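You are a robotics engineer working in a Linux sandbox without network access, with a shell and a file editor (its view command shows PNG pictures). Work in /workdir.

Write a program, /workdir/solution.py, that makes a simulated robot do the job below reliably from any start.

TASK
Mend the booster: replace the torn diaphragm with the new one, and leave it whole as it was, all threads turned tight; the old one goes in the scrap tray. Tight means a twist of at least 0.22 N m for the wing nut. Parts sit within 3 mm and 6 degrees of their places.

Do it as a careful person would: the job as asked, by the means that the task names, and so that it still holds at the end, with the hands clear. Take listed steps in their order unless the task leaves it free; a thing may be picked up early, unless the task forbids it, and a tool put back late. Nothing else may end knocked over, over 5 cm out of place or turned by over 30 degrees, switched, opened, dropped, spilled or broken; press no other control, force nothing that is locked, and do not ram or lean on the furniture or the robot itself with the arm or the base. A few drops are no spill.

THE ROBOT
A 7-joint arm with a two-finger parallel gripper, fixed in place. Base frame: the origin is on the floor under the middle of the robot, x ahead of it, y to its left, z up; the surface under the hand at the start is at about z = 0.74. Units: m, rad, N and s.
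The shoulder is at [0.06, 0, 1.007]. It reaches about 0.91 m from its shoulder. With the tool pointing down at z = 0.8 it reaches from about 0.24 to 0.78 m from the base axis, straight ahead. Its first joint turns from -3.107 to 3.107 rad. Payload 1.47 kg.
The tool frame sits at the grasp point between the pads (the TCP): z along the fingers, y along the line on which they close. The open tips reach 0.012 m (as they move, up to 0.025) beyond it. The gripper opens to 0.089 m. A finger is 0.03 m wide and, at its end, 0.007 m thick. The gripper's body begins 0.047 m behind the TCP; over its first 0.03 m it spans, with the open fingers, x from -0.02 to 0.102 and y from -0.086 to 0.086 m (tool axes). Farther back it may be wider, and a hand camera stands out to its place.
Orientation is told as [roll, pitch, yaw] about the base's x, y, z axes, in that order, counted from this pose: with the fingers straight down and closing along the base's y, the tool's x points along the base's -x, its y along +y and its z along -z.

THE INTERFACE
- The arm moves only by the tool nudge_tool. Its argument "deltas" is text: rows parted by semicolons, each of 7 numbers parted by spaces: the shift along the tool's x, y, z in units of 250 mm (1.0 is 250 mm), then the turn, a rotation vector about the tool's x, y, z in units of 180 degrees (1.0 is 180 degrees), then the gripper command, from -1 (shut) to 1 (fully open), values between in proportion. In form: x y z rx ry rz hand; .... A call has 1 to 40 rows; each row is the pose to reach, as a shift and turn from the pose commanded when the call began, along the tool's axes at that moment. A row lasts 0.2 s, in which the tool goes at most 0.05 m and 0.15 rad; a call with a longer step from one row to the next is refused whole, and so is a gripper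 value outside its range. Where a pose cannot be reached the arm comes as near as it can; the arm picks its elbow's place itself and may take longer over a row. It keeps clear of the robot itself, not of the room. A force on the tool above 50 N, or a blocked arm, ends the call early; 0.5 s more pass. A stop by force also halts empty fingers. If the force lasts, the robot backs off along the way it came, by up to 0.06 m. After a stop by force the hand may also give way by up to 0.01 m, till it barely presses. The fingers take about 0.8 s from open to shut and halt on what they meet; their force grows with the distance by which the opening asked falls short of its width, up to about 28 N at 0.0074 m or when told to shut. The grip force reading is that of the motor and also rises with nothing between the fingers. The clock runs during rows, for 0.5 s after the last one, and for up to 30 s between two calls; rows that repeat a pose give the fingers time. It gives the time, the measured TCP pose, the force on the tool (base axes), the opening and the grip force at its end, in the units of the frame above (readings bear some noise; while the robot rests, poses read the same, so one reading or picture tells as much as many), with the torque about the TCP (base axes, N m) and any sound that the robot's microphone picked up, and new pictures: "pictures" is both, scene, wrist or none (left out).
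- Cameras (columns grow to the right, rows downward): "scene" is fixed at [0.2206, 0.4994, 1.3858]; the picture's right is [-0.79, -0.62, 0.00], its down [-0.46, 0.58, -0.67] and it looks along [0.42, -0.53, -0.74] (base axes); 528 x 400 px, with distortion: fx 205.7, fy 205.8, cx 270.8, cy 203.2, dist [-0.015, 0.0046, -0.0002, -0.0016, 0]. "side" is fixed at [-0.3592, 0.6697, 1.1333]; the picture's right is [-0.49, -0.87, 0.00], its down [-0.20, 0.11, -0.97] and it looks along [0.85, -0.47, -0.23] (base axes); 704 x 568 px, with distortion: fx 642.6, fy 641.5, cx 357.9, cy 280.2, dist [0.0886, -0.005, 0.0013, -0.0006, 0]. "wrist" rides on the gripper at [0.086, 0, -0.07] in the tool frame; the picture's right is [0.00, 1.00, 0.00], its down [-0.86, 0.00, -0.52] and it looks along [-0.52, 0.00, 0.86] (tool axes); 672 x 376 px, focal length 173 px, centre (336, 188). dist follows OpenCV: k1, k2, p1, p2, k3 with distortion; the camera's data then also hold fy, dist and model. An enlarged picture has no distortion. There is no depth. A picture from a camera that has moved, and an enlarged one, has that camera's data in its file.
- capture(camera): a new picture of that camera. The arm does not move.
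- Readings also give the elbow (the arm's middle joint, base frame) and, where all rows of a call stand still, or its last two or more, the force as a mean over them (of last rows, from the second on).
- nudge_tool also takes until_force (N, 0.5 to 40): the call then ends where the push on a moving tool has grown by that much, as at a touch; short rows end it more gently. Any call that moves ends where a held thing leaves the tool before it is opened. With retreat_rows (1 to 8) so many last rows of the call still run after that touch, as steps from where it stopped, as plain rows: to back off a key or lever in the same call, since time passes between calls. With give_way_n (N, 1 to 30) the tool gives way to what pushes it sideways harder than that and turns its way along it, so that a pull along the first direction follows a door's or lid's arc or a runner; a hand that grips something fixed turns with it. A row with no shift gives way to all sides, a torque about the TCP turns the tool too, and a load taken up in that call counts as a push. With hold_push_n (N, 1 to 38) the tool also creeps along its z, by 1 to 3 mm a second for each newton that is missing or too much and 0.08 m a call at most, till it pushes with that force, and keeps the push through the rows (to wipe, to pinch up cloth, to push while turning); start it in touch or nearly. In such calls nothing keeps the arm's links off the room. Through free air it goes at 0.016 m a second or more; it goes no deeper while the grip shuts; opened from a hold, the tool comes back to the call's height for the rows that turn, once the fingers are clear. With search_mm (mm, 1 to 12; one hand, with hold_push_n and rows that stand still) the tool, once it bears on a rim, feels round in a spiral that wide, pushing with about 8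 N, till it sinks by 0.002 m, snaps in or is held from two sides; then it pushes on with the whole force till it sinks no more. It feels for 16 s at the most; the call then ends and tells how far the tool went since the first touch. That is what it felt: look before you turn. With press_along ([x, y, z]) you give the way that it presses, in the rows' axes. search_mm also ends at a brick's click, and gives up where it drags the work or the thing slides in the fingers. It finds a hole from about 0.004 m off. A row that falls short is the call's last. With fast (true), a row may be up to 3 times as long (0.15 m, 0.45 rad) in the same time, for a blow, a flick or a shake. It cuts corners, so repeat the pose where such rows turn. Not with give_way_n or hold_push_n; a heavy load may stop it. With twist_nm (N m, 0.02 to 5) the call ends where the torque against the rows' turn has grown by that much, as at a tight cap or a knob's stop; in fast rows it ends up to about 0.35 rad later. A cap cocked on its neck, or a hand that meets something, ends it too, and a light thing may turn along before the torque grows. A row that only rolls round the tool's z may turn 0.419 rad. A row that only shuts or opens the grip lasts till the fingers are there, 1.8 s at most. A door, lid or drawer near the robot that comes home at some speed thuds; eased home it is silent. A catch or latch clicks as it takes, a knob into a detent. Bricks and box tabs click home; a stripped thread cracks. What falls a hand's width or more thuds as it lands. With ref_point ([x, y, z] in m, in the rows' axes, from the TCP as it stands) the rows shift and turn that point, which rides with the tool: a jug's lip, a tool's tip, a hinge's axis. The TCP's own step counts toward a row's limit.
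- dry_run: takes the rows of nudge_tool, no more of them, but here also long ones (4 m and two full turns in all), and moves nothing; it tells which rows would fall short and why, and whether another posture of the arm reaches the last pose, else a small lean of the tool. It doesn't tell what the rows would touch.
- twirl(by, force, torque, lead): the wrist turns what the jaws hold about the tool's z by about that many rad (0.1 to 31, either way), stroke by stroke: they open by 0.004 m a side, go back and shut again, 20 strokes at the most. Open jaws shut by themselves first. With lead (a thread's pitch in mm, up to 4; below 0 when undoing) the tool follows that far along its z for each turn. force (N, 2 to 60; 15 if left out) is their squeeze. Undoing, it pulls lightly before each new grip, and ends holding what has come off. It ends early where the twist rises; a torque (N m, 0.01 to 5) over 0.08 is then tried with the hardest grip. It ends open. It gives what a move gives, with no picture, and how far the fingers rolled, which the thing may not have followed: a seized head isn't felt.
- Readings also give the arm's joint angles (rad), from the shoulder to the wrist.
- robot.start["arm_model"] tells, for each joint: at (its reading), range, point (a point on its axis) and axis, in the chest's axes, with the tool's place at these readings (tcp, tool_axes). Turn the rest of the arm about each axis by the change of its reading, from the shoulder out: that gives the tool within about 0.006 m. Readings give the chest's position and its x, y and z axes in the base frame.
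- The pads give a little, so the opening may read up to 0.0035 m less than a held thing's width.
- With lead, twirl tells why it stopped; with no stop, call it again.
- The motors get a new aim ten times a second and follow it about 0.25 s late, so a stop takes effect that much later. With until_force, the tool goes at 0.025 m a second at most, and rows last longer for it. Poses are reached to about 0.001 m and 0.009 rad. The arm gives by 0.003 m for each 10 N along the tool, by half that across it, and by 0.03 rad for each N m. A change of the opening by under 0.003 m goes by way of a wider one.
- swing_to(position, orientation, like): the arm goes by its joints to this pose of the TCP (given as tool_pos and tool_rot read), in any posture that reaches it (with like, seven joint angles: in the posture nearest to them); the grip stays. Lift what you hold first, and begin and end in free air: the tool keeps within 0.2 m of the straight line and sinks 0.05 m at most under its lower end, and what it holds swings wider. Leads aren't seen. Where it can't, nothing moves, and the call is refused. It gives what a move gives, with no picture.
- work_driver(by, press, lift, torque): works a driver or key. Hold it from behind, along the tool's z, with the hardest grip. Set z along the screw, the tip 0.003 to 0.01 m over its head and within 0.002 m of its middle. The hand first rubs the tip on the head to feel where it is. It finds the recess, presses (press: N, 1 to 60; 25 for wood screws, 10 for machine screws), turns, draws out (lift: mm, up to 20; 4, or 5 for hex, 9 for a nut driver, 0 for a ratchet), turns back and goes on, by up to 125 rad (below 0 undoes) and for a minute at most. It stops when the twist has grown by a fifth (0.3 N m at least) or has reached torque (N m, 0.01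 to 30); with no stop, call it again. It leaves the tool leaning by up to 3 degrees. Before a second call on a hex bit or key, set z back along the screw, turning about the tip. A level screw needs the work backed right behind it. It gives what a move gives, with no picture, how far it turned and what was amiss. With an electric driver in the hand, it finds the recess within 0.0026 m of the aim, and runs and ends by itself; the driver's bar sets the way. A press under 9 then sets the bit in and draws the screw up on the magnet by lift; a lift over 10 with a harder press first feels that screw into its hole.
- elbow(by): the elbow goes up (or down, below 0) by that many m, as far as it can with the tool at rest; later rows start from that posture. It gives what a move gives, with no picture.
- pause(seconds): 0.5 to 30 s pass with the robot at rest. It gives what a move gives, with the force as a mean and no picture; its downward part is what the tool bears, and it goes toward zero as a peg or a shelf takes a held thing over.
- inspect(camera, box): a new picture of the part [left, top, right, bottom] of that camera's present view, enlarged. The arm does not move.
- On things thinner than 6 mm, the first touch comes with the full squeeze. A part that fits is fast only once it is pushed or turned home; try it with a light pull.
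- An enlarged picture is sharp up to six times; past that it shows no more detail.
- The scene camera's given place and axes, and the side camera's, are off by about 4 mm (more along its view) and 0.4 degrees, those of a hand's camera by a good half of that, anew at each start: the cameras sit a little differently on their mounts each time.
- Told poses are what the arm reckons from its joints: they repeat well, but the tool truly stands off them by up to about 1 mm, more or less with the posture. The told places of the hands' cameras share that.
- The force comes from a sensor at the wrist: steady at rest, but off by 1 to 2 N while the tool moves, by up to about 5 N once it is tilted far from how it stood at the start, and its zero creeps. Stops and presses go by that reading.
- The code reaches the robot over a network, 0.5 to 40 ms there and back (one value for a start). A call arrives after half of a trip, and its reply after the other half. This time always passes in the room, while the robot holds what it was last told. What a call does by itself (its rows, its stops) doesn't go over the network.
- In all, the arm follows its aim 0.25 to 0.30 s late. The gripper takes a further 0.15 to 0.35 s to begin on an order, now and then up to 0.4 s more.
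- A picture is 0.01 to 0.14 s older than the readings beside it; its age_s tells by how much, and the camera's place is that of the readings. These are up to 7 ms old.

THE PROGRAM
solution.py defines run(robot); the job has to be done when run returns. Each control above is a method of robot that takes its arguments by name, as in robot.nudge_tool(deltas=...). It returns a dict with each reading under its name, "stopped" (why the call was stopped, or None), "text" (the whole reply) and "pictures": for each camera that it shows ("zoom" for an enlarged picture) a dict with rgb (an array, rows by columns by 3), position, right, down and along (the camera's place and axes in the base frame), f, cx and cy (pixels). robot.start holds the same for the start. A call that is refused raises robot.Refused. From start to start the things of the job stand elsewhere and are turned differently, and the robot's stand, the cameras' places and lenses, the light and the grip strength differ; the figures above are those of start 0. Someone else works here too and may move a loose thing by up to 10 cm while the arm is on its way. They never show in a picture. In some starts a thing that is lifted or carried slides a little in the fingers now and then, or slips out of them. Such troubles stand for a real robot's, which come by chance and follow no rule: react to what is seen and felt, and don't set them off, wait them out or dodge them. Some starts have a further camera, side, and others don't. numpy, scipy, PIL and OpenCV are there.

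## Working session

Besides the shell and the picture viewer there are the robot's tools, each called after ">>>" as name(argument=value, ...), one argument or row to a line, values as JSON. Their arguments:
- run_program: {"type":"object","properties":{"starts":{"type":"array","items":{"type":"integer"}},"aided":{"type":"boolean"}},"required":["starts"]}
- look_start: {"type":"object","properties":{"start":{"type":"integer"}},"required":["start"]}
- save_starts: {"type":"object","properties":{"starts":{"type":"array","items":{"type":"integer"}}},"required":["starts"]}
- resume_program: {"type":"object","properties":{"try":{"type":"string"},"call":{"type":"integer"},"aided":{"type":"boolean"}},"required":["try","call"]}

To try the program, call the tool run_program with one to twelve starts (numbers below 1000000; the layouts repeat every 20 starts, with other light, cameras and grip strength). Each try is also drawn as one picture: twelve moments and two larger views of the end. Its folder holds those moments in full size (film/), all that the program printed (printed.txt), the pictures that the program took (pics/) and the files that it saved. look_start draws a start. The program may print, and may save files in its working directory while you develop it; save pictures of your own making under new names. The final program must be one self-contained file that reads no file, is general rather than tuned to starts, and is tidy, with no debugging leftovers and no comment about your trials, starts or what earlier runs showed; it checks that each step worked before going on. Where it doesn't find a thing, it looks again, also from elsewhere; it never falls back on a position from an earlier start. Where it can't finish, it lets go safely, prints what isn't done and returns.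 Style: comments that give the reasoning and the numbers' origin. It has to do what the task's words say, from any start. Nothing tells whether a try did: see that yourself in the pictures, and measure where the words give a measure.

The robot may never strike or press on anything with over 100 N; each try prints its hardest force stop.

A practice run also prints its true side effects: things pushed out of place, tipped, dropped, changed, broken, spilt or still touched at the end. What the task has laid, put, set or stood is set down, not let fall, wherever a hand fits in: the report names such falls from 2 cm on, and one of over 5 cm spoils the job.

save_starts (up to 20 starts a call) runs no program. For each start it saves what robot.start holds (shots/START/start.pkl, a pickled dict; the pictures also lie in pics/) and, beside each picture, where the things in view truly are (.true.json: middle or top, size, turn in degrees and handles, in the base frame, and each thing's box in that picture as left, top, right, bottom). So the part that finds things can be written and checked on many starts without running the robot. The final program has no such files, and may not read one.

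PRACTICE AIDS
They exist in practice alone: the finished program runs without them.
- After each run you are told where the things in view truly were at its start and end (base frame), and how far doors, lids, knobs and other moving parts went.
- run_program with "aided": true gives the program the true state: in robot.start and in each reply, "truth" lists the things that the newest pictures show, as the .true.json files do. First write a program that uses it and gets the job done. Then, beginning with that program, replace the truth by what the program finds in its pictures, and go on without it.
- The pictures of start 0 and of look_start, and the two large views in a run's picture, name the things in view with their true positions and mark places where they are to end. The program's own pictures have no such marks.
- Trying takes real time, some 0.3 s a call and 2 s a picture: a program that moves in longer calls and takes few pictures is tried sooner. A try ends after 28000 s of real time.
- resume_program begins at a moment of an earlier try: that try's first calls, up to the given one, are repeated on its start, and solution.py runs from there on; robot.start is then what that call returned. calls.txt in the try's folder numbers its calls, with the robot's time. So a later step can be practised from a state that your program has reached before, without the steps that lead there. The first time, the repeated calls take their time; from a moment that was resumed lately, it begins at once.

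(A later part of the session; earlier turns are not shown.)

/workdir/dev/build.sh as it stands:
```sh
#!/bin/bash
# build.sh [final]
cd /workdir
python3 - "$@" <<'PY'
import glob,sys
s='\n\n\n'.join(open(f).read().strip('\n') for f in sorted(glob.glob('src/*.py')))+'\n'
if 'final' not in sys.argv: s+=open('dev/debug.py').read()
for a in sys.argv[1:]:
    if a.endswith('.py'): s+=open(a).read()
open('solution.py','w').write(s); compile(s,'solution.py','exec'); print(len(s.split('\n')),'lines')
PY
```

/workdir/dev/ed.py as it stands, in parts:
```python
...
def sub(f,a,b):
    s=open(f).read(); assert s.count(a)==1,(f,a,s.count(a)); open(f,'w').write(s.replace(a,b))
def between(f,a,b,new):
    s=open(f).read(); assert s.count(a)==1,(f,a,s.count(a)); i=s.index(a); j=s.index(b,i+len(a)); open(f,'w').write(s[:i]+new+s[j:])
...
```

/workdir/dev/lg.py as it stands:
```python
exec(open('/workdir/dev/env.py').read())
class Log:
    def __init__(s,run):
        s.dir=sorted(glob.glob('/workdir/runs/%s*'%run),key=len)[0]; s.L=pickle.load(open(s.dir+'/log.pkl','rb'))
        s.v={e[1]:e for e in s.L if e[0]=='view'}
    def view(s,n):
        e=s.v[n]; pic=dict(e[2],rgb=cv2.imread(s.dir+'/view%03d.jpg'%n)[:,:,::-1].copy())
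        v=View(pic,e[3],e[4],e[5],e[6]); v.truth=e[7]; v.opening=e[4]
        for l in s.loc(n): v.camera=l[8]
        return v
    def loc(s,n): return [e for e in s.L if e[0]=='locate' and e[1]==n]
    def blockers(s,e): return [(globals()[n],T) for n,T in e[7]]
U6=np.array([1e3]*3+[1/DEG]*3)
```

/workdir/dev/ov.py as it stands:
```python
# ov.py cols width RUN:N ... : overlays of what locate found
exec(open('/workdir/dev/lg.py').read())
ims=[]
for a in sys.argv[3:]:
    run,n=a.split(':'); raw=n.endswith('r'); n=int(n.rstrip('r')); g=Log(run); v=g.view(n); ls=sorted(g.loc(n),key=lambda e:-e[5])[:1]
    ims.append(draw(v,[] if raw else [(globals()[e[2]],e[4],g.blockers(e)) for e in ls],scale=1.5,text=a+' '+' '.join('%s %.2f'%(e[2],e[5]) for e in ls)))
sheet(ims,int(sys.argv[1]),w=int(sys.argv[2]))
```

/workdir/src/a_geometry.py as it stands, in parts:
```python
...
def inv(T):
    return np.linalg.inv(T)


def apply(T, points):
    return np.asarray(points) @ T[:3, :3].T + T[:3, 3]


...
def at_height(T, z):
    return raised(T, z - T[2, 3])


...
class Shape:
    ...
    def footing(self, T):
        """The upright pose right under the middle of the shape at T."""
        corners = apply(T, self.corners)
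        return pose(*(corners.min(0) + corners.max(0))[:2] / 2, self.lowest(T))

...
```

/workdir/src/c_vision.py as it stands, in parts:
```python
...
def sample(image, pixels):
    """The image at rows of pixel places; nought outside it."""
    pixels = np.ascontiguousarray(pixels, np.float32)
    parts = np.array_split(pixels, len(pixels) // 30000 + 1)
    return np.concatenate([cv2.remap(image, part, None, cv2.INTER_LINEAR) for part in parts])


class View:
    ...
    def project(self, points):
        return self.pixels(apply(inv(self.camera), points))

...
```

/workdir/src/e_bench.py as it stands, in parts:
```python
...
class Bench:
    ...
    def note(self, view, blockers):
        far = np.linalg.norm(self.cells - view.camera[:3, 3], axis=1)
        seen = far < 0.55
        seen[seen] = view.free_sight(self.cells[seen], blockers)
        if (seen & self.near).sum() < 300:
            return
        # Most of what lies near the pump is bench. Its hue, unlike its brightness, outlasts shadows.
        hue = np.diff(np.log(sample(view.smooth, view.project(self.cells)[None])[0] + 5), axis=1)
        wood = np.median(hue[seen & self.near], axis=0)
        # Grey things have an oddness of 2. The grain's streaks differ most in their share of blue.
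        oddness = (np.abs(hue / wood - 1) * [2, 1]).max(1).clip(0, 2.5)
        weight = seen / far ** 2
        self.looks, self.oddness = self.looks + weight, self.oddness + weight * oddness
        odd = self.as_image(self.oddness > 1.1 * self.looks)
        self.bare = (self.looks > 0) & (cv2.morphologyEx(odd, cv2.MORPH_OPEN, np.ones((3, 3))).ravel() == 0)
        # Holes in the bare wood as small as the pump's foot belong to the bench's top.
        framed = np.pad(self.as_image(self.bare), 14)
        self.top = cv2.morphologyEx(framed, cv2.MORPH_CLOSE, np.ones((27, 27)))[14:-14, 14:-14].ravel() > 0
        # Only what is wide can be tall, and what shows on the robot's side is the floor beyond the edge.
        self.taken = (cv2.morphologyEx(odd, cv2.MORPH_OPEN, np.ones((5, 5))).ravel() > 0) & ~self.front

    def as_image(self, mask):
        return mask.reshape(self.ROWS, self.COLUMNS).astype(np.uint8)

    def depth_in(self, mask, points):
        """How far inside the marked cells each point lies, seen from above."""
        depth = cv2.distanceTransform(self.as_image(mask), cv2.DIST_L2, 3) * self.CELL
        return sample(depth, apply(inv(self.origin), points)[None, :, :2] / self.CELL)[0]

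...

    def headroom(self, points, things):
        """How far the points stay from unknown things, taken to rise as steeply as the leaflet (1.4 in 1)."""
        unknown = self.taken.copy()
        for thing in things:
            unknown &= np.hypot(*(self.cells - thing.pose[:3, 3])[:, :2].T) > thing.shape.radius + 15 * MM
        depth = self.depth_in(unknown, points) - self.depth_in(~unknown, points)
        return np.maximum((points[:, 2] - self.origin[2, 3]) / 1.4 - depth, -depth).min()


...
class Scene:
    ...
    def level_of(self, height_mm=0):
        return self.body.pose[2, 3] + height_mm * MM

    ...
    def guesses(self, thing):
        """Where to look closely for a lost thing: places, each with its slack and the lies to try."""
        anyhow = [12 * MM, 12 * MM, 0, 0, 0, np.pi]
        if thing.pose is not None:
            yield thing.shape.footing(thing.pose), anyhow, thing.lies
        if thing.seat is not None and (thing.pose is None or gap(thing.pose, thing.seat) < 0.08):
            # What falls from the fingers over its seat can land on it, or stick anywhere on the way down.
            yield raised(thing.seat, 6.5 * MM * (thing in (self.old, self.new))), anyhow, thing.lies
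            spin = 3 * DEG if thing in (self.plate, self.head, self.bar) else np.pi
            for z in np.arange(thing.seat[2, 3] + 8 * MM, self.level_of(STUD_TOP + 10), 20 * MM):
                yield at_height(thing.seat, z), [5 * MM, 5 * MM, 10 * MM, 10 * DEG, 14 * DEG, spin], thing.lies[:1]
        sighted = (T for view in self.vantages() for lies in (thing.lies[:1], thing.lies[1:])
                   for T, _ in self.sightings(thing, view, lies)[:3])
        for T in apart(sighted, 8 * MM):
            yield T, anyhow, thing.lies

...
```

```bash
cd /workdir; sed -n 290,560p src/f_job.py; cat dev/debug.py dev/drops.py dev/ed.py dev/resume.py; cat /tmp/plan.py
```

```text
                inside = apply(inv(tips), np.vstack([at, points]))
                depth = np.minimum(PAD - np.abs(inside[:, 0]), inside[:, 2])
                # The pads must cover the handle and meet it at opposite places, the same if they are 1.5 mm off.
                sure, maybe = inside[depth > 1.5 * MM], inside[depth > -1.5 * MM]
                if depth[0] > 2.5 * MM and np.ptp(maybe[:, 1]) < np.ptp(sure[:, 1]) + 1.5 * MM:
                    left, right = (sure[np.abs(sure[:, 1] - y) < 0.5 * MM].mean(0) for y in (sure[:, 1].min(), sure[:, 1].max()))
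                    width = right[1] - left[1]
                    if 8 * MM < width < 60 * MM and np.linalg.norm((right - left)[::2]) < 0.4 * width:
                        yield tips @ pose(0, (left[1] + right[1]) / 2, tip_reach(width)), width, depth[0]

    def best_lean(self, thing, in_hand, width):
        """The lean at which the hand sets the thing down most nearly upright, and the tilt that is then left."""
        up = np.c_[-np.sin(LEANS), 0 * LEANS, np.cos(LEANS)]
        low, hand = ((points @ up.T).min(0) for points in (apply(in_hand, thing.shape.corners),
                                                           hand_shape(round(width / MM), True).corners))
        tilts = np.where(low < hand + 2 * MM, np.arccos(np.clip(up @ in_hand[:3, 2], -1, 1)), np.pi)
        return LEANS[tilts.argmin()], tilts.min()

    def pick_up_fallen(self, thing):
        """Grip a fallen thing so that it can be turned far enough, leaning no more than that takes."""
        arm, options = self.arm, []
        for hand, width, depth in self.pinches(thing):
            if arm.reaches(hand) and arm.reaches(self.aloft(level(hand))):
                left = self.best_lean(thing, inv(hand) @ thing.pose, width)[1]
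                cost = max(left, 30 * DEG) + 0.2 * tilt_of(hand) + 0.02 * abs(arm.wrist_at(hand)) - depth / MM * DEG
                options.append((cost, hand, width))
        for _, hand, width in sorted(options, key=lambda option: option[0]):
            opening = width + 12 * MM
            if min(self.clearance(hand, opening, thing),
                   distance(hand_shape(round(opening / MM), True), hand, thing.shape, thing.pose)) > 2 * MM:
                break
        else:
            return False
        self.travel(self.aloft(level(hand)), opening)
        arm.move(self.aloft(hand))
        arm.settle(raised(hand, 30 * MM))
        if not arm.glide(hand[2, 3]):
            raise Trouble("the fingers met something beside the fallen %s" % thing.name)
        arm.set_grip(0)
        if arm.opening < 5 * MM:
            raise Trouble("the fingers missed the fallen %s" % thing.name)
        self.lift(thing)
        self.come_up()
        return True

    def turning_places(self, thing):
        """Poses at which the leaning hand has room to set the held thing down, and the thing to tip over."""
        arm, lean = self.arm, leaning(self.best_lean(thing, self.in_hand, self.arm.load)[0])
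        height = -min(thing.shape.lowest(lean @ self.in_hand), hand_shape(round(arm.load / MM), True).lowest(lean) - 2.5 * MM)
        for room, spot, yaw in itertools.product((1, 0.5, 0.2), self.spots(), span(180, 15)[1:] * DEG + yaw_of(self.body.pose)):
            hand = raised(pose(*spot, yaw) @ lean, height)
            # The wrist must not lean toward the shoulder, which would bring it low. It is to stay in front
            # of the pump, and short of the bench's ends, where the forearm meets nothing.
            x, y, _ = apply(inv(self.body.pose) @ hand, [0, 0, 0.3])
            if (self.bench.ahead * y > 0.11 and self.bench.covers(apply(self.body.pose, [[x, self.bench.ahead * 0.12, 0]]))[0]
                    and (apply(hand, [0, 0, arm.wrist_up]) - arm.shoulder) @ hand[:3, 2] > -0.03
                    and arm.reaches(hand) and arm.reaches(self.aloft(level(hand)))):
                lands = at_height(thing.shape.toppled(hand @ self.in_hand), spot[2])
                if (all(self.has_room(thing, T, room) for T in (lands, hand @ self.in_hand))
                        and all(self.clearance(T, OPEN) > 12 * MM * room for T in (hand, level(hand)))):
                    yield hand

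    def turn_over(self, thing):
        """Set down a thing that was gripped as it fell, as nearly upright as the hand can lean."""
        arm = self.arm
        for hand in itertools.islice(apart(self.turning_places(thing)), 3):
            self.travel(self.aloft(level(hand)))
            arm.move(self.aloft(hand))
            arm.settle(raised(hand, 20 * MM))
            if np.abs(arm.pose - raised(hand, 20 * MM)).max() < 0.02 and gap(arm.pose, hand) < 3 * MM:
                arm.touch_down(hand[2, 3], beyond=MM)
            if arm.pose[2, 3] < hand[2, 3] + 8 * MM:
                self.release(20 * MM)
                thing.pose = at_height(thing.shape.toppled(thing.pose), self.level_of())
                return
            self.come_up()
        raise Trouble("the hand has no room to turn the %s over" % thing.name)

    def push_over(self, thing):
        """Tip a thing that stands on its edge with the shut fingers, onto its underside if there is room."""
        arm, foot = self.arm, thing.shape.footing(thing.pose)
        height = apply(thing.pose, thing.shape.corners)[:, 2].max() - foot[2, 3]
        back = np.ptp(thing.shape.corners[:, 2]) / 2 + PAD + 5 * MM
        for way, turn in grid((0, np.pi), np.arange(4) * np.pi / 2):
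            line = foot @ pose(z=0.7 * height + tip_reach(0), yaw=np.arctan2(*thing.pose[1::-1, 2]) + way)
            start, end = (line @ pose(x, yaw=turn) for x in (back, -0.2 * height))
            if all(arm.reaches(T) and self.clearance(T, 0, thing) > 2 * MM for T in (start, end)):
                self.travel(self.aloft(start), 0.0)
                if arm.glide(start[2, 3]) and not arm.follow([end], pace=3 * MM, until_force=arm.TOUCH):
                    arm.aim = arm.pose
                self.come_up()
                return
        raise Trouble("the hand has no room to tip the %s over" % thing.name)

    # ---- the wing nuts ----

    def over_stud(self, nut, yaw):
        """The hand's pose for gripping a nut on its stud."""
        return pose(*nut.seat[:2, 3], nut.pose[2, 3], yaw) @ nut.grasp()

    def regrip(self, nut, way):
        """Let go, turn back past the wings to make room for a stroke that way (1: undoing), and grip the hub again."""
        arm = self.arm
        start = self.over_stud(nut, yaw_of(level(arm.aim)))
        rows = [(arm.aim, NUT_ROOM), (start, NUT_ROOM)]
        if way * arm.wrist_at(arm.aim) < -0.8:
            rows += arm.rolls(start, -way * np.pi, 0, NUT_ROOM)
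        arm.load = None
        if not arm.send(rows + [rows[-1], (rows[-1][0], 0)]) or abs(arm.opening - nut.width) > 3 * MM:
            raise Trouble("the fingers missed the %s" % nut.name)

    def turn_nut(self, nut, angle, rest=0, **options):
        """Turn the gripped nut (above 0: undoing) and follow its thread."""
        arm, before = self.arm, self.arm.aim
        rise = max(angle / (2 * np.pi) * PITCH, min(nut.seat[2, 3] - nut.pose[2, 3], 0))
        rows = arm.rolls(before, angle, rise, 0)
        arm.send(rows + rows[-1:] * rest, **options)
        turned = angle / 2 + wrap(yaw_of(inv(before) @ arm.aim) - angle / 2)
        nut.pose = raised(nut.pose @ pose(yaw=turned), rise * turned / angle)

    def stroke(self, nut, way, most=np.pi, **options):
        """Turn the nut that way till the wrist stands a quarter turn from its middle."""
        room = np.pi / 2 + way * self.arm.wrist_at(self.arm.aim)
        self.turn_nut(nut, way * np.clip(room, 0.01, most), **options)

    def holds_to_thread(self):
        """Pull lightly. The arm gives by 1 mm for 2 N, so a nut on its thread stays, and a free one comes along."""
        arm = self.arm
        start, z, force = arm.aim, arm.pose[2, 3], arm.force[2]
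        arm.follow([raised(start, 4 * MM)], rest=2)
        holds = arm.pose[2, 3] < z + 2 * MM and arm.force[2] < force - 2.5
        arm.follow([start])
        return holds

    def unscrew(self, nut):
        """Undo the gripped nut in half turns till it comes free."""
        for _ in range(24):
            self.stroke(nut, 1)
            nut.pose = at_height(nut.pose, min(nut.pose[2, 3], self.level_of(THREAD_TOP)))
            start = self.arm.aim
            if nut.pose[2, 3] > self.level_of(THREAD_TOP - 0.6) and not self.holds_to_thread():
                if self.arm.glide(start[2, 3] + 6 * MM):
                    nut.pose = pose(*nut.pose[:2, 3], nut.pose[2, 3] + 6 * MM, yaw_of(start))
                    return
                self.arm.follow([start])
            self.regrip(nut, 1)
        raise Trouble("the %s does not come off" % nut.name)

    def screw_on(self, nut):
        """Set the nut on its stud and run it down to the bar by counted turns.

        The bar rests on the head's boss alone, so a nut that went on till it met resistance would tip it."""
        arm = self.arm
        self.take(nut)
        self.insert(nut, STUD_TOP, THREAD_TOP)
        # The first half turn is made about the stud, leaning on it, however the nut lies in the fingers.
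        axis, start = pose(*nut.seat[:2, 3]), raised(arm.aim, -1.5 * MM)
        arm.follow([axis @ pose(yaw=-k * np.pi / 23, z=-k * PITCH / 46) @ inv(axis) @ start for k in range(24)])
        nut.pose = pose(*nut.seat[:2, 3], self.level_of(THREAD_TOP) - PITCH / 2, yaw_of(level(arm.pose @ self.in_hand)))
        self.held, threaded = None, False
        for strokes in range(20):
            self.regrip(nut, -1)
            self.stroke(nut, -1, twist_nm=TIGHT)
            threaded = threaded or self.holds_to_thread()
            if not threaded and strokes == 2:
                raise Trouble("the %s did not take the thread" % nut.name)
            if not threaded:
                nut.pose = at_height(nut.pose, self.level_of(THREAD_TOP))
            if nut.pose[2, 3] < nut.seat[2, 3] + PITCH / 2:
                arm.set_grip(NUT_ROOM)
                arm.move(self.aloft(arm.aim))
                return
        raise Trouble("the %s binds before it is down" % nut.name)

    def tighten(self, nut):
        """Turn the nut in small steps till it bears the twist with the hand at rest."""
        arm = self.arm
        self.go_over(nut, nut.pose)
        if not self.measure(nut, nut.pose, [1.6 * MM, 1.6 * MM, 1.6 * MM, 0, 0, 45 * DEG]):
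            raise Trouble("the %s is not on its stud" % nut.name)
        hands = [self.over_stud(nut, yaw_of(nut.pose) + turn) for turn in (0, np.pi)]
        hand = min(hands, key=lambda T: abs(arm.wrist_at(T) + 0.6))
        self.travel(self.aloft(hand), NUT_ROOM)
        arm.settle(raised(hand, 26 * MM))
        if not arm.glide(hand[2, 3]):
            raise Trouble("the fingers met something beside the %s" % nut.name)
        zero = self.mean_twist()
        self.shut_on(nut)
        # The hub slips between the pads by 0.3 rad before the wings bear on them.
        self.turn_nut(nut, -0.2)
        for _ in range(150):
            # The twist grows by about 0.5 N m a radian, and by 4 against a nut that is tight already.
            self.turn_nut(nut, -0.08 if arm.twist - zero < TIGHT - 0.1 else -0.04, rest=2)
            if arm.twist - zero > TIGHT - 0.05 and self.mean_twist() - zero > TIGHT:
                arm.set_grip(NUT_ROOM)
                arm.move(self.aloft(arm.aim))
                return
            if arm.wrist_at(arm.aim) > arm.WRIST_ROOM - 0.2:
                self.regrip(nut, -1)
        raise Trouble("the %s does not get tight" % nut.name)

    def mean_twist(self):
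        """The mean of four readings; single ones scatter by 0.07 N m while the wings bear on the pads."""
        return np.mean([self.arm.twist] + [self.robot.pause(seconds=0.5)["wrist_torque"][2] for _ in range(3)])

    # ---- the whole ----

    def let_go(self):
        """After trouble: set down what is held, open the fingers and come clear."""
        arm = self.arm
        if self.held and arm.load:
            arm.glide(self.aloft(arm.aim)[2, 3], force=15)
            self.park(self.held)
        elif self.held:
            # The search for a fallen thing starts straight below the fingers.
            thing, self.held = self.held, None
            thing.pose = at_height(level(arm.pose @ self.in_hand), self.level_of())
            if thing.on_pump():
                thing.pose = at_height(thing.seat, self.level_of(THREAD_TOP)) if thing in self.nuts else thing.seat
        arm.set_grip(min(max(arm.opening + 9 * MM, 30 * MM), OPEN))
        if self.body.pose is not None:
            self.come_up()

    def stand_clear(self):
        place = self.body.pose[:3, 3] + [0, 0, 0.3]
        place[:2] += 0.25 * (self.arm.shoulder - place)[:2]
        self.travel(pose(*place, self.handy_yaws(place)[0]))

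    def steps(self):
        first, second = self.nuts
        return ([("look round", self.survey)]
                + [("take off the " + t.name, functools.partial(self.take_off, t))
                   for t in (first, second, self.bar, self.head, self.plate)]
                + [("put the torn diaphragm in the tray", functools.partial(self.scrap, self.old))]
                + [("put on the " + t.name, functools.partial(self.put_on, t))
                   for t in (self.new, self.plate, self.head, self.bar)]
                + [("screw on the " + t.name, functools.partial(self.screw_on, t)) for t in self.nuts]
                + [("tighten the " + t.name, functools.partial(self.tighten, t)) for t in (first, second, first)]
                + [("stand clear", self.stand_clear)])


def run(robot):
    job = Job(robot)
    todo, failures = job.steps(), 0
    while todo and failures < 5:
        name, action = todo[0]
        job.wary = failures > 0
        try:
            if failures:
                job.let_go()
            action()
            todo, failures = todo[1:], 0
        except (Trouble, robot.Refused) as why:
            print("Could not %s: %s" % (name, why))
            failures += 1
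    if todo:
        with contextlib.suppress(Trouble, robot.Refused):
            job.let_go()
        print("Not done: " + "; ".join(name for name, _ in todo))
    else:
        print("The booster is mended.")


# ======== development logging ========
import pickle, time, sys
np.set_printoptions(suppress=True, precision=2, linewidth=200)
_S = {'t': 0, 'n': 0, 'calls': 0, 'job': None, 'truth': None, 'depth': 0}
_print = print
_F = open('log.txt', 'w')
def _p(*a): _print('%6.1f c%-3d' % (_S['t'], _S['calls']) + '  ' * _S['depth'], *a, file=_F, flush=True)
def print(*a): _print(*a); _p('>>', *a)
def _rel(T):
    j = _S['job']
    if j is not None and j.body.pose is not None: T = inv(j.body.pose) @ T
    return '(%.1f %.1f %.1f y%.1f t%.1f)' % (*T[:3, 3] * 1e3, yaw_of(level(T)) / DEG, tilt_of(T) / DEG)
_names = {id(v): k for k, v in list(globals().items()) if isinstance(v, Shape)}
_seen_from = Shape.seen_from
def _sf(self, T):
    m = _seen_from(self, T); m.base = (self, T); return m
Shape.seen_from = _sf
def _base(shape, T):
    if hasattr(shape, 'base'): return _names[id(shape.base[0])], T @ shape.base[1]
    return _names[id(shape)], T
_vinit = View.__init__
def _vi(self, picture, hand, opening, mount, white):
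    _vinit(self, picture, hand, opening, mount, white); _S['n'] += 1; self.n = _S['n']
    cv2.imwrite('view%03d.jpg' % self.n, picture['rgb'][:, :, ::-1], [cv2.IMWRITE_JPEG_QUALITY, 97])
    _log.append(('view', self.n, dict(f=picture['f'], cx=picture['cx'], cy=picture['cy']), hand, opening, mount, white, _S['truth']))
View.__init__ = _vi
_log = []
_locate = View.locate
def _lo(self, shape, T, slack, blockers=(), **k):
    R, q = _locate(self, shape, T, slack, blockers, **k); name, U = _base(shape, R)
    _log.append(('locate', self.n, name, _base(shape, T)[1], U, q, slack, [(_names[id(s)], B) for s, B in blockers], self.camera))
    if self.f > 200 or q > 0.5: _p('  locate v%d %s %s q%.2f moved %s' % (self.n, name, _rel(U), q, unstep(inv(T) @ R) * ([1e3] * 3 + [1 / DEG] * 3)))
    return R, q
View.locate = _lo
def _wrap(cls, name, after=None):
    f = getattr(cls, name)
    def g(self, *a, **k):
        tag = ' '.join(x.name if isinstance(x, Thing) else _rel(x) if getattr(x, 'shape', 0) == (4, 4) else '%.4f' % x if isinstance(x, float) else '' for x in a)
        if after is None: _p(name, tag)
        _S['depth'] += 1
        try: r = f(self, *a, **k)
        finally: _S['depth'] -= 1
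        if after: _p(name, tag, '->', r if isinstance(r, (bool, np.bool_, float)) else '', after(self, r))
        return r
    setattr(cls, name, g)
def _st(a, r): return '%s F%s Tz%.2f w%.1f j7 %.2f' % (_rel(a.pose), a.force.round(1), a.twist, a.opening * 1e3, a.wrist)
for _n in 'take_off pick_up park scrap put_on screw_on tighten unscrew find pick_up_fallen turn_over push_over let_go insert stand_clear survey set_down'.split(): _wrap(Job, _n)
for _n in 'touch_down glide feel_in settle'.split(): _wrap(Arm, _n, _st)
for _n in 'shut_on holds_to_thread turn_nut'.split(): _wrap(Job, _n, lambda j, r: _st(j.arm, r))
_wrap(Job, 'recognise', lambda j, r: _rel(r[0]) + ' q%.2f' % r[1])
_wrap(Job, 'mean_twist', lambda j, r: '')
_wrap(Job, 'check_hold', lambda j, r: str(unstep(j.in_hand) * ([1e3] * 3 + [1 / DEG] * 3)) + _tr(j.held))
_wrap(Job, 'calibrate', lambda j, r: 'pump %s mount %s' % (unstep(j.body.pose) * ([1e3] * 3 + [1 / DEG] * 3), unstep(inv(_S['mount0']) @ j.mount) * 1e3))
_wrap(Job, 'best_grasp', lambda j, r: str(unstep(r[0]) * ([1e3] * 3 + [1 / DEG] * 3)) + ' w%.0f %s' % (r[1] * 1e3, r[2]))
def _tr(thing):
    if not _S['truth']: return ''
    nm = {'new diaphragm': 'diaphragm'}.get(thing.name, 'wing nut' if 'nut' in thing.name else thing.name)
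    return ' truth ' + ' '.join('%s y%s t%s' % (t.get('centre'), t['yaw'], t.get('tilt')) for t in _S['truth'] if t['name'] == nm)
class _Robot:
    def __init__(s, r): s.r = r; s.start = _S['start']; s.Refused = r.Refused
    def __getattr__(s, name):
        def call(**k):
            _S['calls'] += 1; rep = getattr(s.r, name)(**k); _S['t'] = rep.get('time', _S['t'])
            if rep.get('truth'): _S['truth'] = rep['truth']
            extra = [l for l in rep['text'].split('\n') if l.split(':')[0] not in ('time', 'tool_pos', 'tool_rot', 'force', 'mean force', 'wrist_torque', 'opening', 'finger_force', 'joint angles', 'elbow', 'chest position', 'chest axes', "joints allow a turn about the tool's z of")]
            extra = [l for l in extra if "row's line" not in l and name == 'nudge_tool']
            if extra: _p('  !!', extra)
            return rep
        return call
_jinit = Scene.__init__
def _ji(self, robot):
    _jinit(self, robot); _S['job'] = self; _S['mount0'] = self.mount
Scene.__init__ = _ji
def _state(j):
    return dict(calls=_S['calls'], n=_S['n'], start={k: v for k, v in _S['start'].items() if k not in ('pictures', 'truth')},
        picture={k: v for k, v in j.picture.items() if k != 'rgb'},
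        job={k: getattr(j, k) for k in ('mount', 'white')}, arm={k: v for k, v in j.arm.__dict__.items() if k != 'robot'},
        things=[{k: v for k, v in t.__dict__.items() if k not in ('shape', 'look', 'lies', 'handles')} for t in j.things],
        bench=None if j.bench is None else {k: getattr(j.bench, k).astype('f2' if k in ('looks', 'oddness') else bool) for k in ('bare', 'taken', 'top', 'looks', 'oddness')})
_steps = Job.steps
def _st2(self):
    def wrapped(i, f):
        def g():
            if i not in _S.setdefault('dumped', set()) and not self.held:
                _S['dumped'].add(i); pickle.dump(_state(self), open('state%02d.pkl' % i, 'wb')); _p('== step', i)
            return f()
        return g
    return [(n, wrapped(i, f)) for i, (n, f) in enumerate(_steps(self))][_S.get('first', 0):]
Job.steps = _st2
_run = run
def run(robot):
    t0 = time.process_time(); _S.setdefault('start', robot.start)
    try: _run(_Robot(robot))
    finally:
        j = _S['job']; pickle.dump(_log, open('log.pkl', 'wb')); print('cpu %.0f' % (time.process_time() - t0))
        if j.bench: cv2.imwrite('bench.png', j.bench.as_image(j.bench.bare)[::-1] * 255 + j.bench.as_image(j.bench.taken)[::-1] * 100)

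# practice: let parts fall on purpose, then recover them
_rng = None
def _drop(j, thing, mode):
    a = j.arm; a_wary = j.wary
    _p('#### DROP', thing.name, mode)
    if mode == 'real':
        j.take(thing)
        share = _rng.uniform(0, 0.8)
        T = a.aim.copy(); T[:2, 3] = share * T[:2, 3] + (1 - share) * j.body.pose[:2, 3] + _rng.normal(size=2) * 0.004
        j.travel(j.aloft(T))
    else:
        j.find(thing)
        if thing is j.bar:
            j.take(thing); j.come_up()
            hand = next(iter(j.free_places(thing))) @ inv(j.in_hand)
            j.travel(j.aloft(hand)); a.move(raised(hand, 0.022) @ step([0, 0, 0, 50 * DEG * _rng.choice([-1, 1]), 0, 0]))
        else:
            opts = [o for o in j.pinches(thing) if tilt_of(o[0]) > (30 if mode == 'flip' else 0) * DEG and a.reaches(o[0]) and a.reaches(j.aloft(level(o[0])))]
            _rng.shuffle(opts)
            _pin, _bl = j.pinches, j.best_lean
            j.pinches = lambda t: opts; j.best_lean = lambda *k: (0, _rng.uniform(1, 3))
            try: ok = j.pick_up_fallen(thing)
            finally: del j.pinches, j.best_lean
            if not ok: j.take(thing); j.come_up()
            j.best_lean = lambda *k: (76 * DEG, 0)
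            try: hand = next(j.turning_places(thing))
            finally: del j.best_lean
            hand = raised(hand, _rng.uniform(0.0, 0.03))
            j.travel(j.aloft(level(hand))); a.move(j.aloft(hand)); a.move(hand)
    a.load = None; a.send([(a.aim, OPEN)] * 3)
    raise Trouble('practice drop')
_steps4 = Job.steps
def _st4(self):
    global _rng
    _rng = np.random.default_rng(int(self.arm.shoulder[0] * 1e6) + int(abs(self.arm.pose[1, 3]) * 1e6) + SEED)
    out = _steps4(self)[:max(0, 7 - _S.get('first', 0))]
    for name, mode in PLAN:
        thing = self.nuts[int(name[-1])] if 'nut' in name else getattr(self, name)
        def trial(thing=thing, mode=mode, once=[]):
            if thing.name in _S.setdefault('lost', set()): return
            once.append(1)
            if len(once) == 1: _drop(self, thing, mode)
            if len(once) == 4: _S['lost'].add(thing.name); print('FAILED', thing.name, mode); return
            self.wary = True
            self.take(thing); self.park(thing); self.wary = False; self.find(thing); _p('#### OK', thing.name, _tr(thing))
        out.append(('practise %s %s' % (name, mode), functools.partial(trial, once=[])))
    return out
Job.steps = _st4
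import re
def sub(f,a,b):
    s=open(f).read(); assert s.count(a)==1,(f,a,s.count(a)); open(f,'w').write(s.replace(a,b))
def between(f,a,b,new):
    s=open(f).read(); assert s.count(a)==1,(f,a,s.count(a)); i=s.index(a); j=s.index(b,i+len(a)); open(f,'w').write(s[:i]+new+s[j:])
A,B,C,D,E,F=['/workdir/src/'+n for n in ('a_geometry.py','b_models.py','c_vision.py','d_arm.py','e_bench.py','f_job.py')]
# resume.py RUN STEP [extra.py...] : build a solution.py that goes on from that step
import sys,pickle,base64,glob,subprocess
run=sorted(glob.glob('/workdir/runs/%s*'%sys.argv[1]),key=len)[0]; i=int(sys.argv[2])
raw=open('%s/state%02d.pkl'%(run,i),'rb').read(); st=pickle.loads(raw)
open('/tmp/resume_part.py','w').write('''
import base64
_R = pickle.loads(base64.b64decode(%r))
_S.update(first=%d, calls=_R['calls'], n=_R['n'], start=dict(_R['start'], pictures={'wrist': dict(_R['picture'], rgb=np.full((376, 672, 3), 100, 'u1'))}))
_ji2 = Job.__init__
def _ji3(self, robot):
    _ji2(self, robot); self.__dict__.update(_R['job']); self.arm.__dict__.update(_R['arm'])
    for t, d in zip(self.things, _R['things']):
        t.__dict__.update({k: v for k, v in d.items() if k in ('pose', 'seat')})
    if _R['bench']:
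        self.bench = Bench(self.body.pose, self.arm.shoulder); self.bench.__dict__.update({k: v.astype(getattr(self.bench, k).dtype) for k, v in _R['bench'].items()})
        self.bench.top = cv2.morphologyEx(np.pad(self.bench.as_image(self.bench.bare), 14), cv2.MORPH_CLOSE, np.ones((27, 27)))[14:-14, 14:-14].ravel() > 0
Job.__init__ = _ji3
'''%(base64.b64encode(raw),i))
subprocess.run(['/workdir/dev/build.sh','/tmp/resume_part.py']+sys.argv[3:]); print('resume',run.split('/')[-1],'call',st['calls'])

SEED = 0
PLAN = [('plate', 'flip'), ('head', 'flip'), ('nut0', 'any'), ('bar', 'any'), ('nut1', 'flip'), ('head', 'any'), ('plate', 'any')]
_tp = Job.turning_places
def _tp2(self, thing):
    for hand in _tp(self, thing):
        rows = [self.aloft(level(hand)), self.aloft(hand), hand]
        six = [unstep(inv(self.arm.aim @ FLIP) @ T @ FLIP) for T in rows]
        r = self.robot.dry_run(deltas=';'.join(' '.join('%.5f' % v for v in (*s[:3] / .25, *s[3:] / np.pi, -1)) for s in six))
        _p('DRY', {k: v for k, v in r.items() if k != 'pictures'})
        yield hand
Job.turning_places = _tp2
```

```bash
cd /workdir; awk '{split($2,a,"c"); if (a[2]+0>=440) print}' runs/017_start21/log.txt | cut -c1-200 | head -120
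```

```text
 874.7 c441 DRY {'stopped': None, 'text': 'every row is in reach', 'every row is in reach': '', 'truth': [{'name': 'diaphragm', 'centre': [0.472, 0.302, 0.749], 'size': [0.052, 0.052, 0.018], 'yaw': -
 885.7 c445 >> Could not practise nut1 flip: practice drop
 885.7 c445 let_go 
 889.4 c447 find second wing nut
 895.5 c450     locate v77 NUT (196.6 -116.4 0.0 y-44.0 t0.0) q0.18 moved [-0.06 -0.32  0.    0.    0.    0.54]
 895.5 c451       locate v78 NUT (196.5 -121.0 0.0 y15.0 t0.0) q0.19 moved [ -3.64  -3.07   0.     0.     0.   -30.12]
 895.5 c451       locate v78 NUT (199.4 -131.1 21.3 y-141.3 t180.0) q0.20 moved [ -8.77 -12.3    0.     0.     0.    58.74]
 895.5 c451       locate v78 NUT (204.4 -109.0 7.9 y-26.4 t92.0) q0.15 moved [-0.18 -0.29  0.    0.    0.    0.55]
 895.5 c451       locate v78 NUT (216.5 -108.3 7.9 y-11.1 t92.0) q0.18 moved [ 12.97 -16.69   0.     0.     0.    51.85]
 895.5 c451       locate v78 NUT (202.6 -110.4 11.3 y-45.8 t116.0) q0.16 moved [-0.14  0.22  0.    0.    0.   -0.88]
 895.5 c451       locate v78 NUT (199.3 -131.1 21.3 y-93.5 t179.1) q0.20 moved [ 0.13  0.35  0.01  0.84 -0.13  0.74]
 895.5 c451   recognise second wing nut (196.9 -116.3 0.0 y45.1 t0.0)   ->  (199.3 -131.1 21.3 y-93.5 t179.1) q0.00
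 895.5 c452 >> cpu 70
```

```bash
cd /workdir; python3 dev/ov.py 2 700 017_start21:77 017_start21:78r 2>&1 | tail -3; grep -n "#### \|truth" runs/017_start21/log.txt | cut -c1-160 | tail; cat runs/017_start21/printed.txt | tail -30; ls runs/017_start21
```

```text
74: 618.9 c304 #### DROP first wing nut any
81: 635.7 c315 DRY {'stopped': None, 'text': 'every row is in reach', 'every row is in reach': '', 'truth': [{'name': 'diaphragm', 'centre': [0.472, 0.302, 0.74
99: 682.3 c337   DRY {'stopped': None, 'text': 'would fall short: row 1, 2, 3 (row 1: joint 7 at its end (1 is at the shoulder); short by 0.006 m and 0.977 rad;
114: 723.8 c358     check_hold  ->  [  0.01  -0.06 -25.9    0.12   0.31   0.11] truth [0.321, 0.408, 0.934] y134.0 t0 [0.349, 0.519, 0.751] y134.0 t0
118: 736.1 c365 #### OK first wing nut  truth [0.321, 0.408, 0.751] y135.0 t0 [0.349, 0.519, 0.751] y134.0 t0
119: 736.1 c365 #### DROP clamp bar any
177: 844.8 c422     check_hold  ->  [  0.86  -0.15 -27.6   -0.2    0.18 179.86] truth [0.363, 0.308, 0.899] y-46.0 t180
181: 856.5 c429 #### OK clamp bar  truth [0.363, 0.308, 0.745] y-45.0 t180
182: 856.5 c429 #### DROP second wing nut flip
189: 874.7 c441 DRY {'stopped': None, 'text': 'every row is in reach', 'every row is in reach': '', 'truth': [{'name': 'diaphragm', 'centre': [0.472, 0.302, 0.7
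    ~~~~~~~~~^^^^^^^
  File "solution.py", line 1191, in take
    self.find(thing)
    ~~~~~~~~~^^^^^^^
  File "solution.py", line 1706, in g
    try: r = f(self, *a, **k)
             ~^^^^^^^^^^^^^^^
  File "solution.py", line 1006, in find
    for guess in self.guesses(thing) if best[1] < CERTAIN else ():
                 ^^^^^^^^^^^^^^^^^^^^^^^^^^^^^^^^^^^^^^^^^^^^^^^^
  File "solution.py", line 967, in guesses
    for T in apart(sighted, 8 * MM):
             ~~~~~^^^^^^^^^^^^^^^^^
  File "solution.py", line 80, in apart
    for T in poses:
             ^^^^^
  File "solution.py", line 966, in <genexpr>
    for T, _ in self.sightings(thing, view, lies)[:3])
                ~~~~~~~~~~~~~~^^^^^^^^^^^^^^^^^^^
  File "solution.py", line 943, in sightings
    places = places[self.bench.covers(places[:, :3, 3])]
                    ~~~~~~~~~~~~~~~~~^^^^^^^^^^^^^^^^^^
  File "solution.py", line 765, in covers
    return sample(self.as_image(self.top), apply(inv(self.origin), points)[None, :, :2] / self.CELL)[0] > 0
           ~~~~~~^^^^^^^^^^^^^^^^^^^^^^^^^^^^^^^^^^^^^^^^^^^^^^^^^^^^^^^^^^^^^^^^^^^^^^^^^^^^^^^^^^^
  File "solution.py", line 332, in sample
    return np.concatenate([cv2.remap(image, part, None, cv2.INTER_LINEAR) for part in parts])
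                           ~~~~~~~~~^^^^^^^^^^^^^^^^^^^^^^^^^^^^^^^^^^^^^
cv2.error: OpenCV(4.12.0) /io/opencv/modules/imgproc/src/imgwarp.cpp:1713: error: (-215:Assertion failed) dst.cols < SHRT_MAX && dst.rows < SHRT_MAX && src.cols < SHRT_MAX && src.rows < SHRT_MAX in function 'remap'

bench.png
calls.txt
film
film.png
log.pkl
log.txt
pics
printed.txt
solution.py
view038.jpg
view039.jpg
view040.jpg
view041.jpg
view042.jpg
view043.jpg
view044.jpg
view045.jpg
view046.jpg
view047.jpg
view048.jpg
view049.jpg
view050.jpg
view051.jpg
view052.jpg
view053.jpg
view054.jpg
view055.jpg
view056.jpg
view057.jpg
view058.jpg
view059.jpg
view060.jpg
view061.jpg
view062.jpg
view063.jpg
view064.jpg
view065.jpg
view066.jpg
view067.jpg
view068.jpg
view069.jpg
view070.jpg
view071.jpg
view072.jpg
view073.jpg
view074.jpg
view075.jpg
view076.jpg
view077.jpg
view078.jpg
view079.jpg
```

View /workdir/v/a.png

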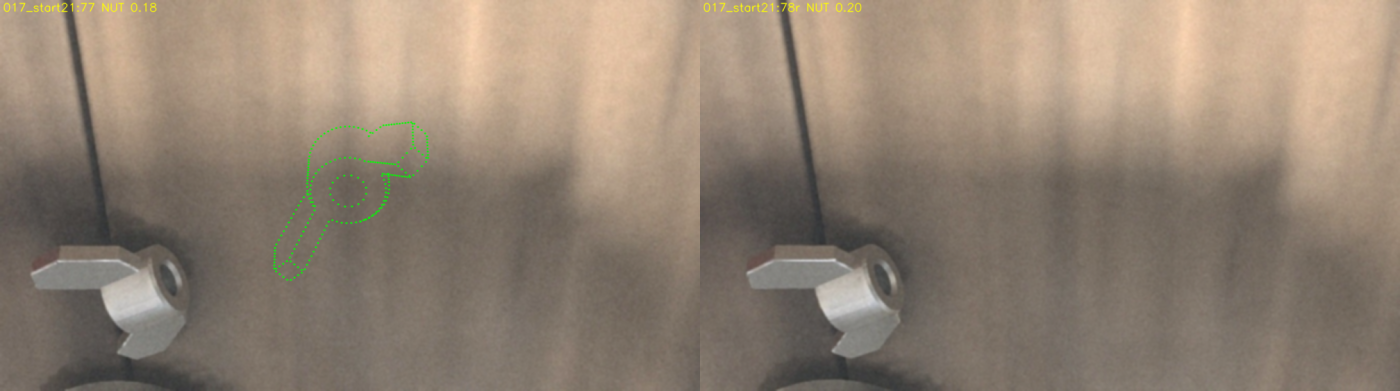

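```bash
cd /workdir; cat > /tmp/e.py <<'EOF'
exec(open('/workdir/dev/ed.py').read())
between(E,'    def depth_in(self, mask, points):','    def headroom(', '''    def read(self, image, points):
        return sample(image, apply(inv(self.origin), points)[:, None, :2] / self.CELL)[:, 0]

    def depth_in(self, mask, points):
        """How far inside the marked cells each point lies, seen from above."""
        return self.read(cv2.distanceTransform(self.as_image(mask), cv2.DIST_L2, 3) * self.CELL, points)

    def covers(self, points):
        return self.read(self.as_image(self.top), points) > 0

''')
sub(E,'view.project(self.cells)[None])[0] + 5)','view.project(self.cells)[:, None])[:, 0] + 5)')
sub(E,'''            yield thing.shape.footing(thing.pose), anyhow, thing.lies
''','''            foot = thing.shape.footing(thing.pose)
            yield at_height(foot, self.level_of()) if foot[2, 3] < self.level_of(3) else foot, anyhow, thing.lies
''')
EOF
python3 /tmp/e.py; dev/build.sh
```

```text
1765 lines
```

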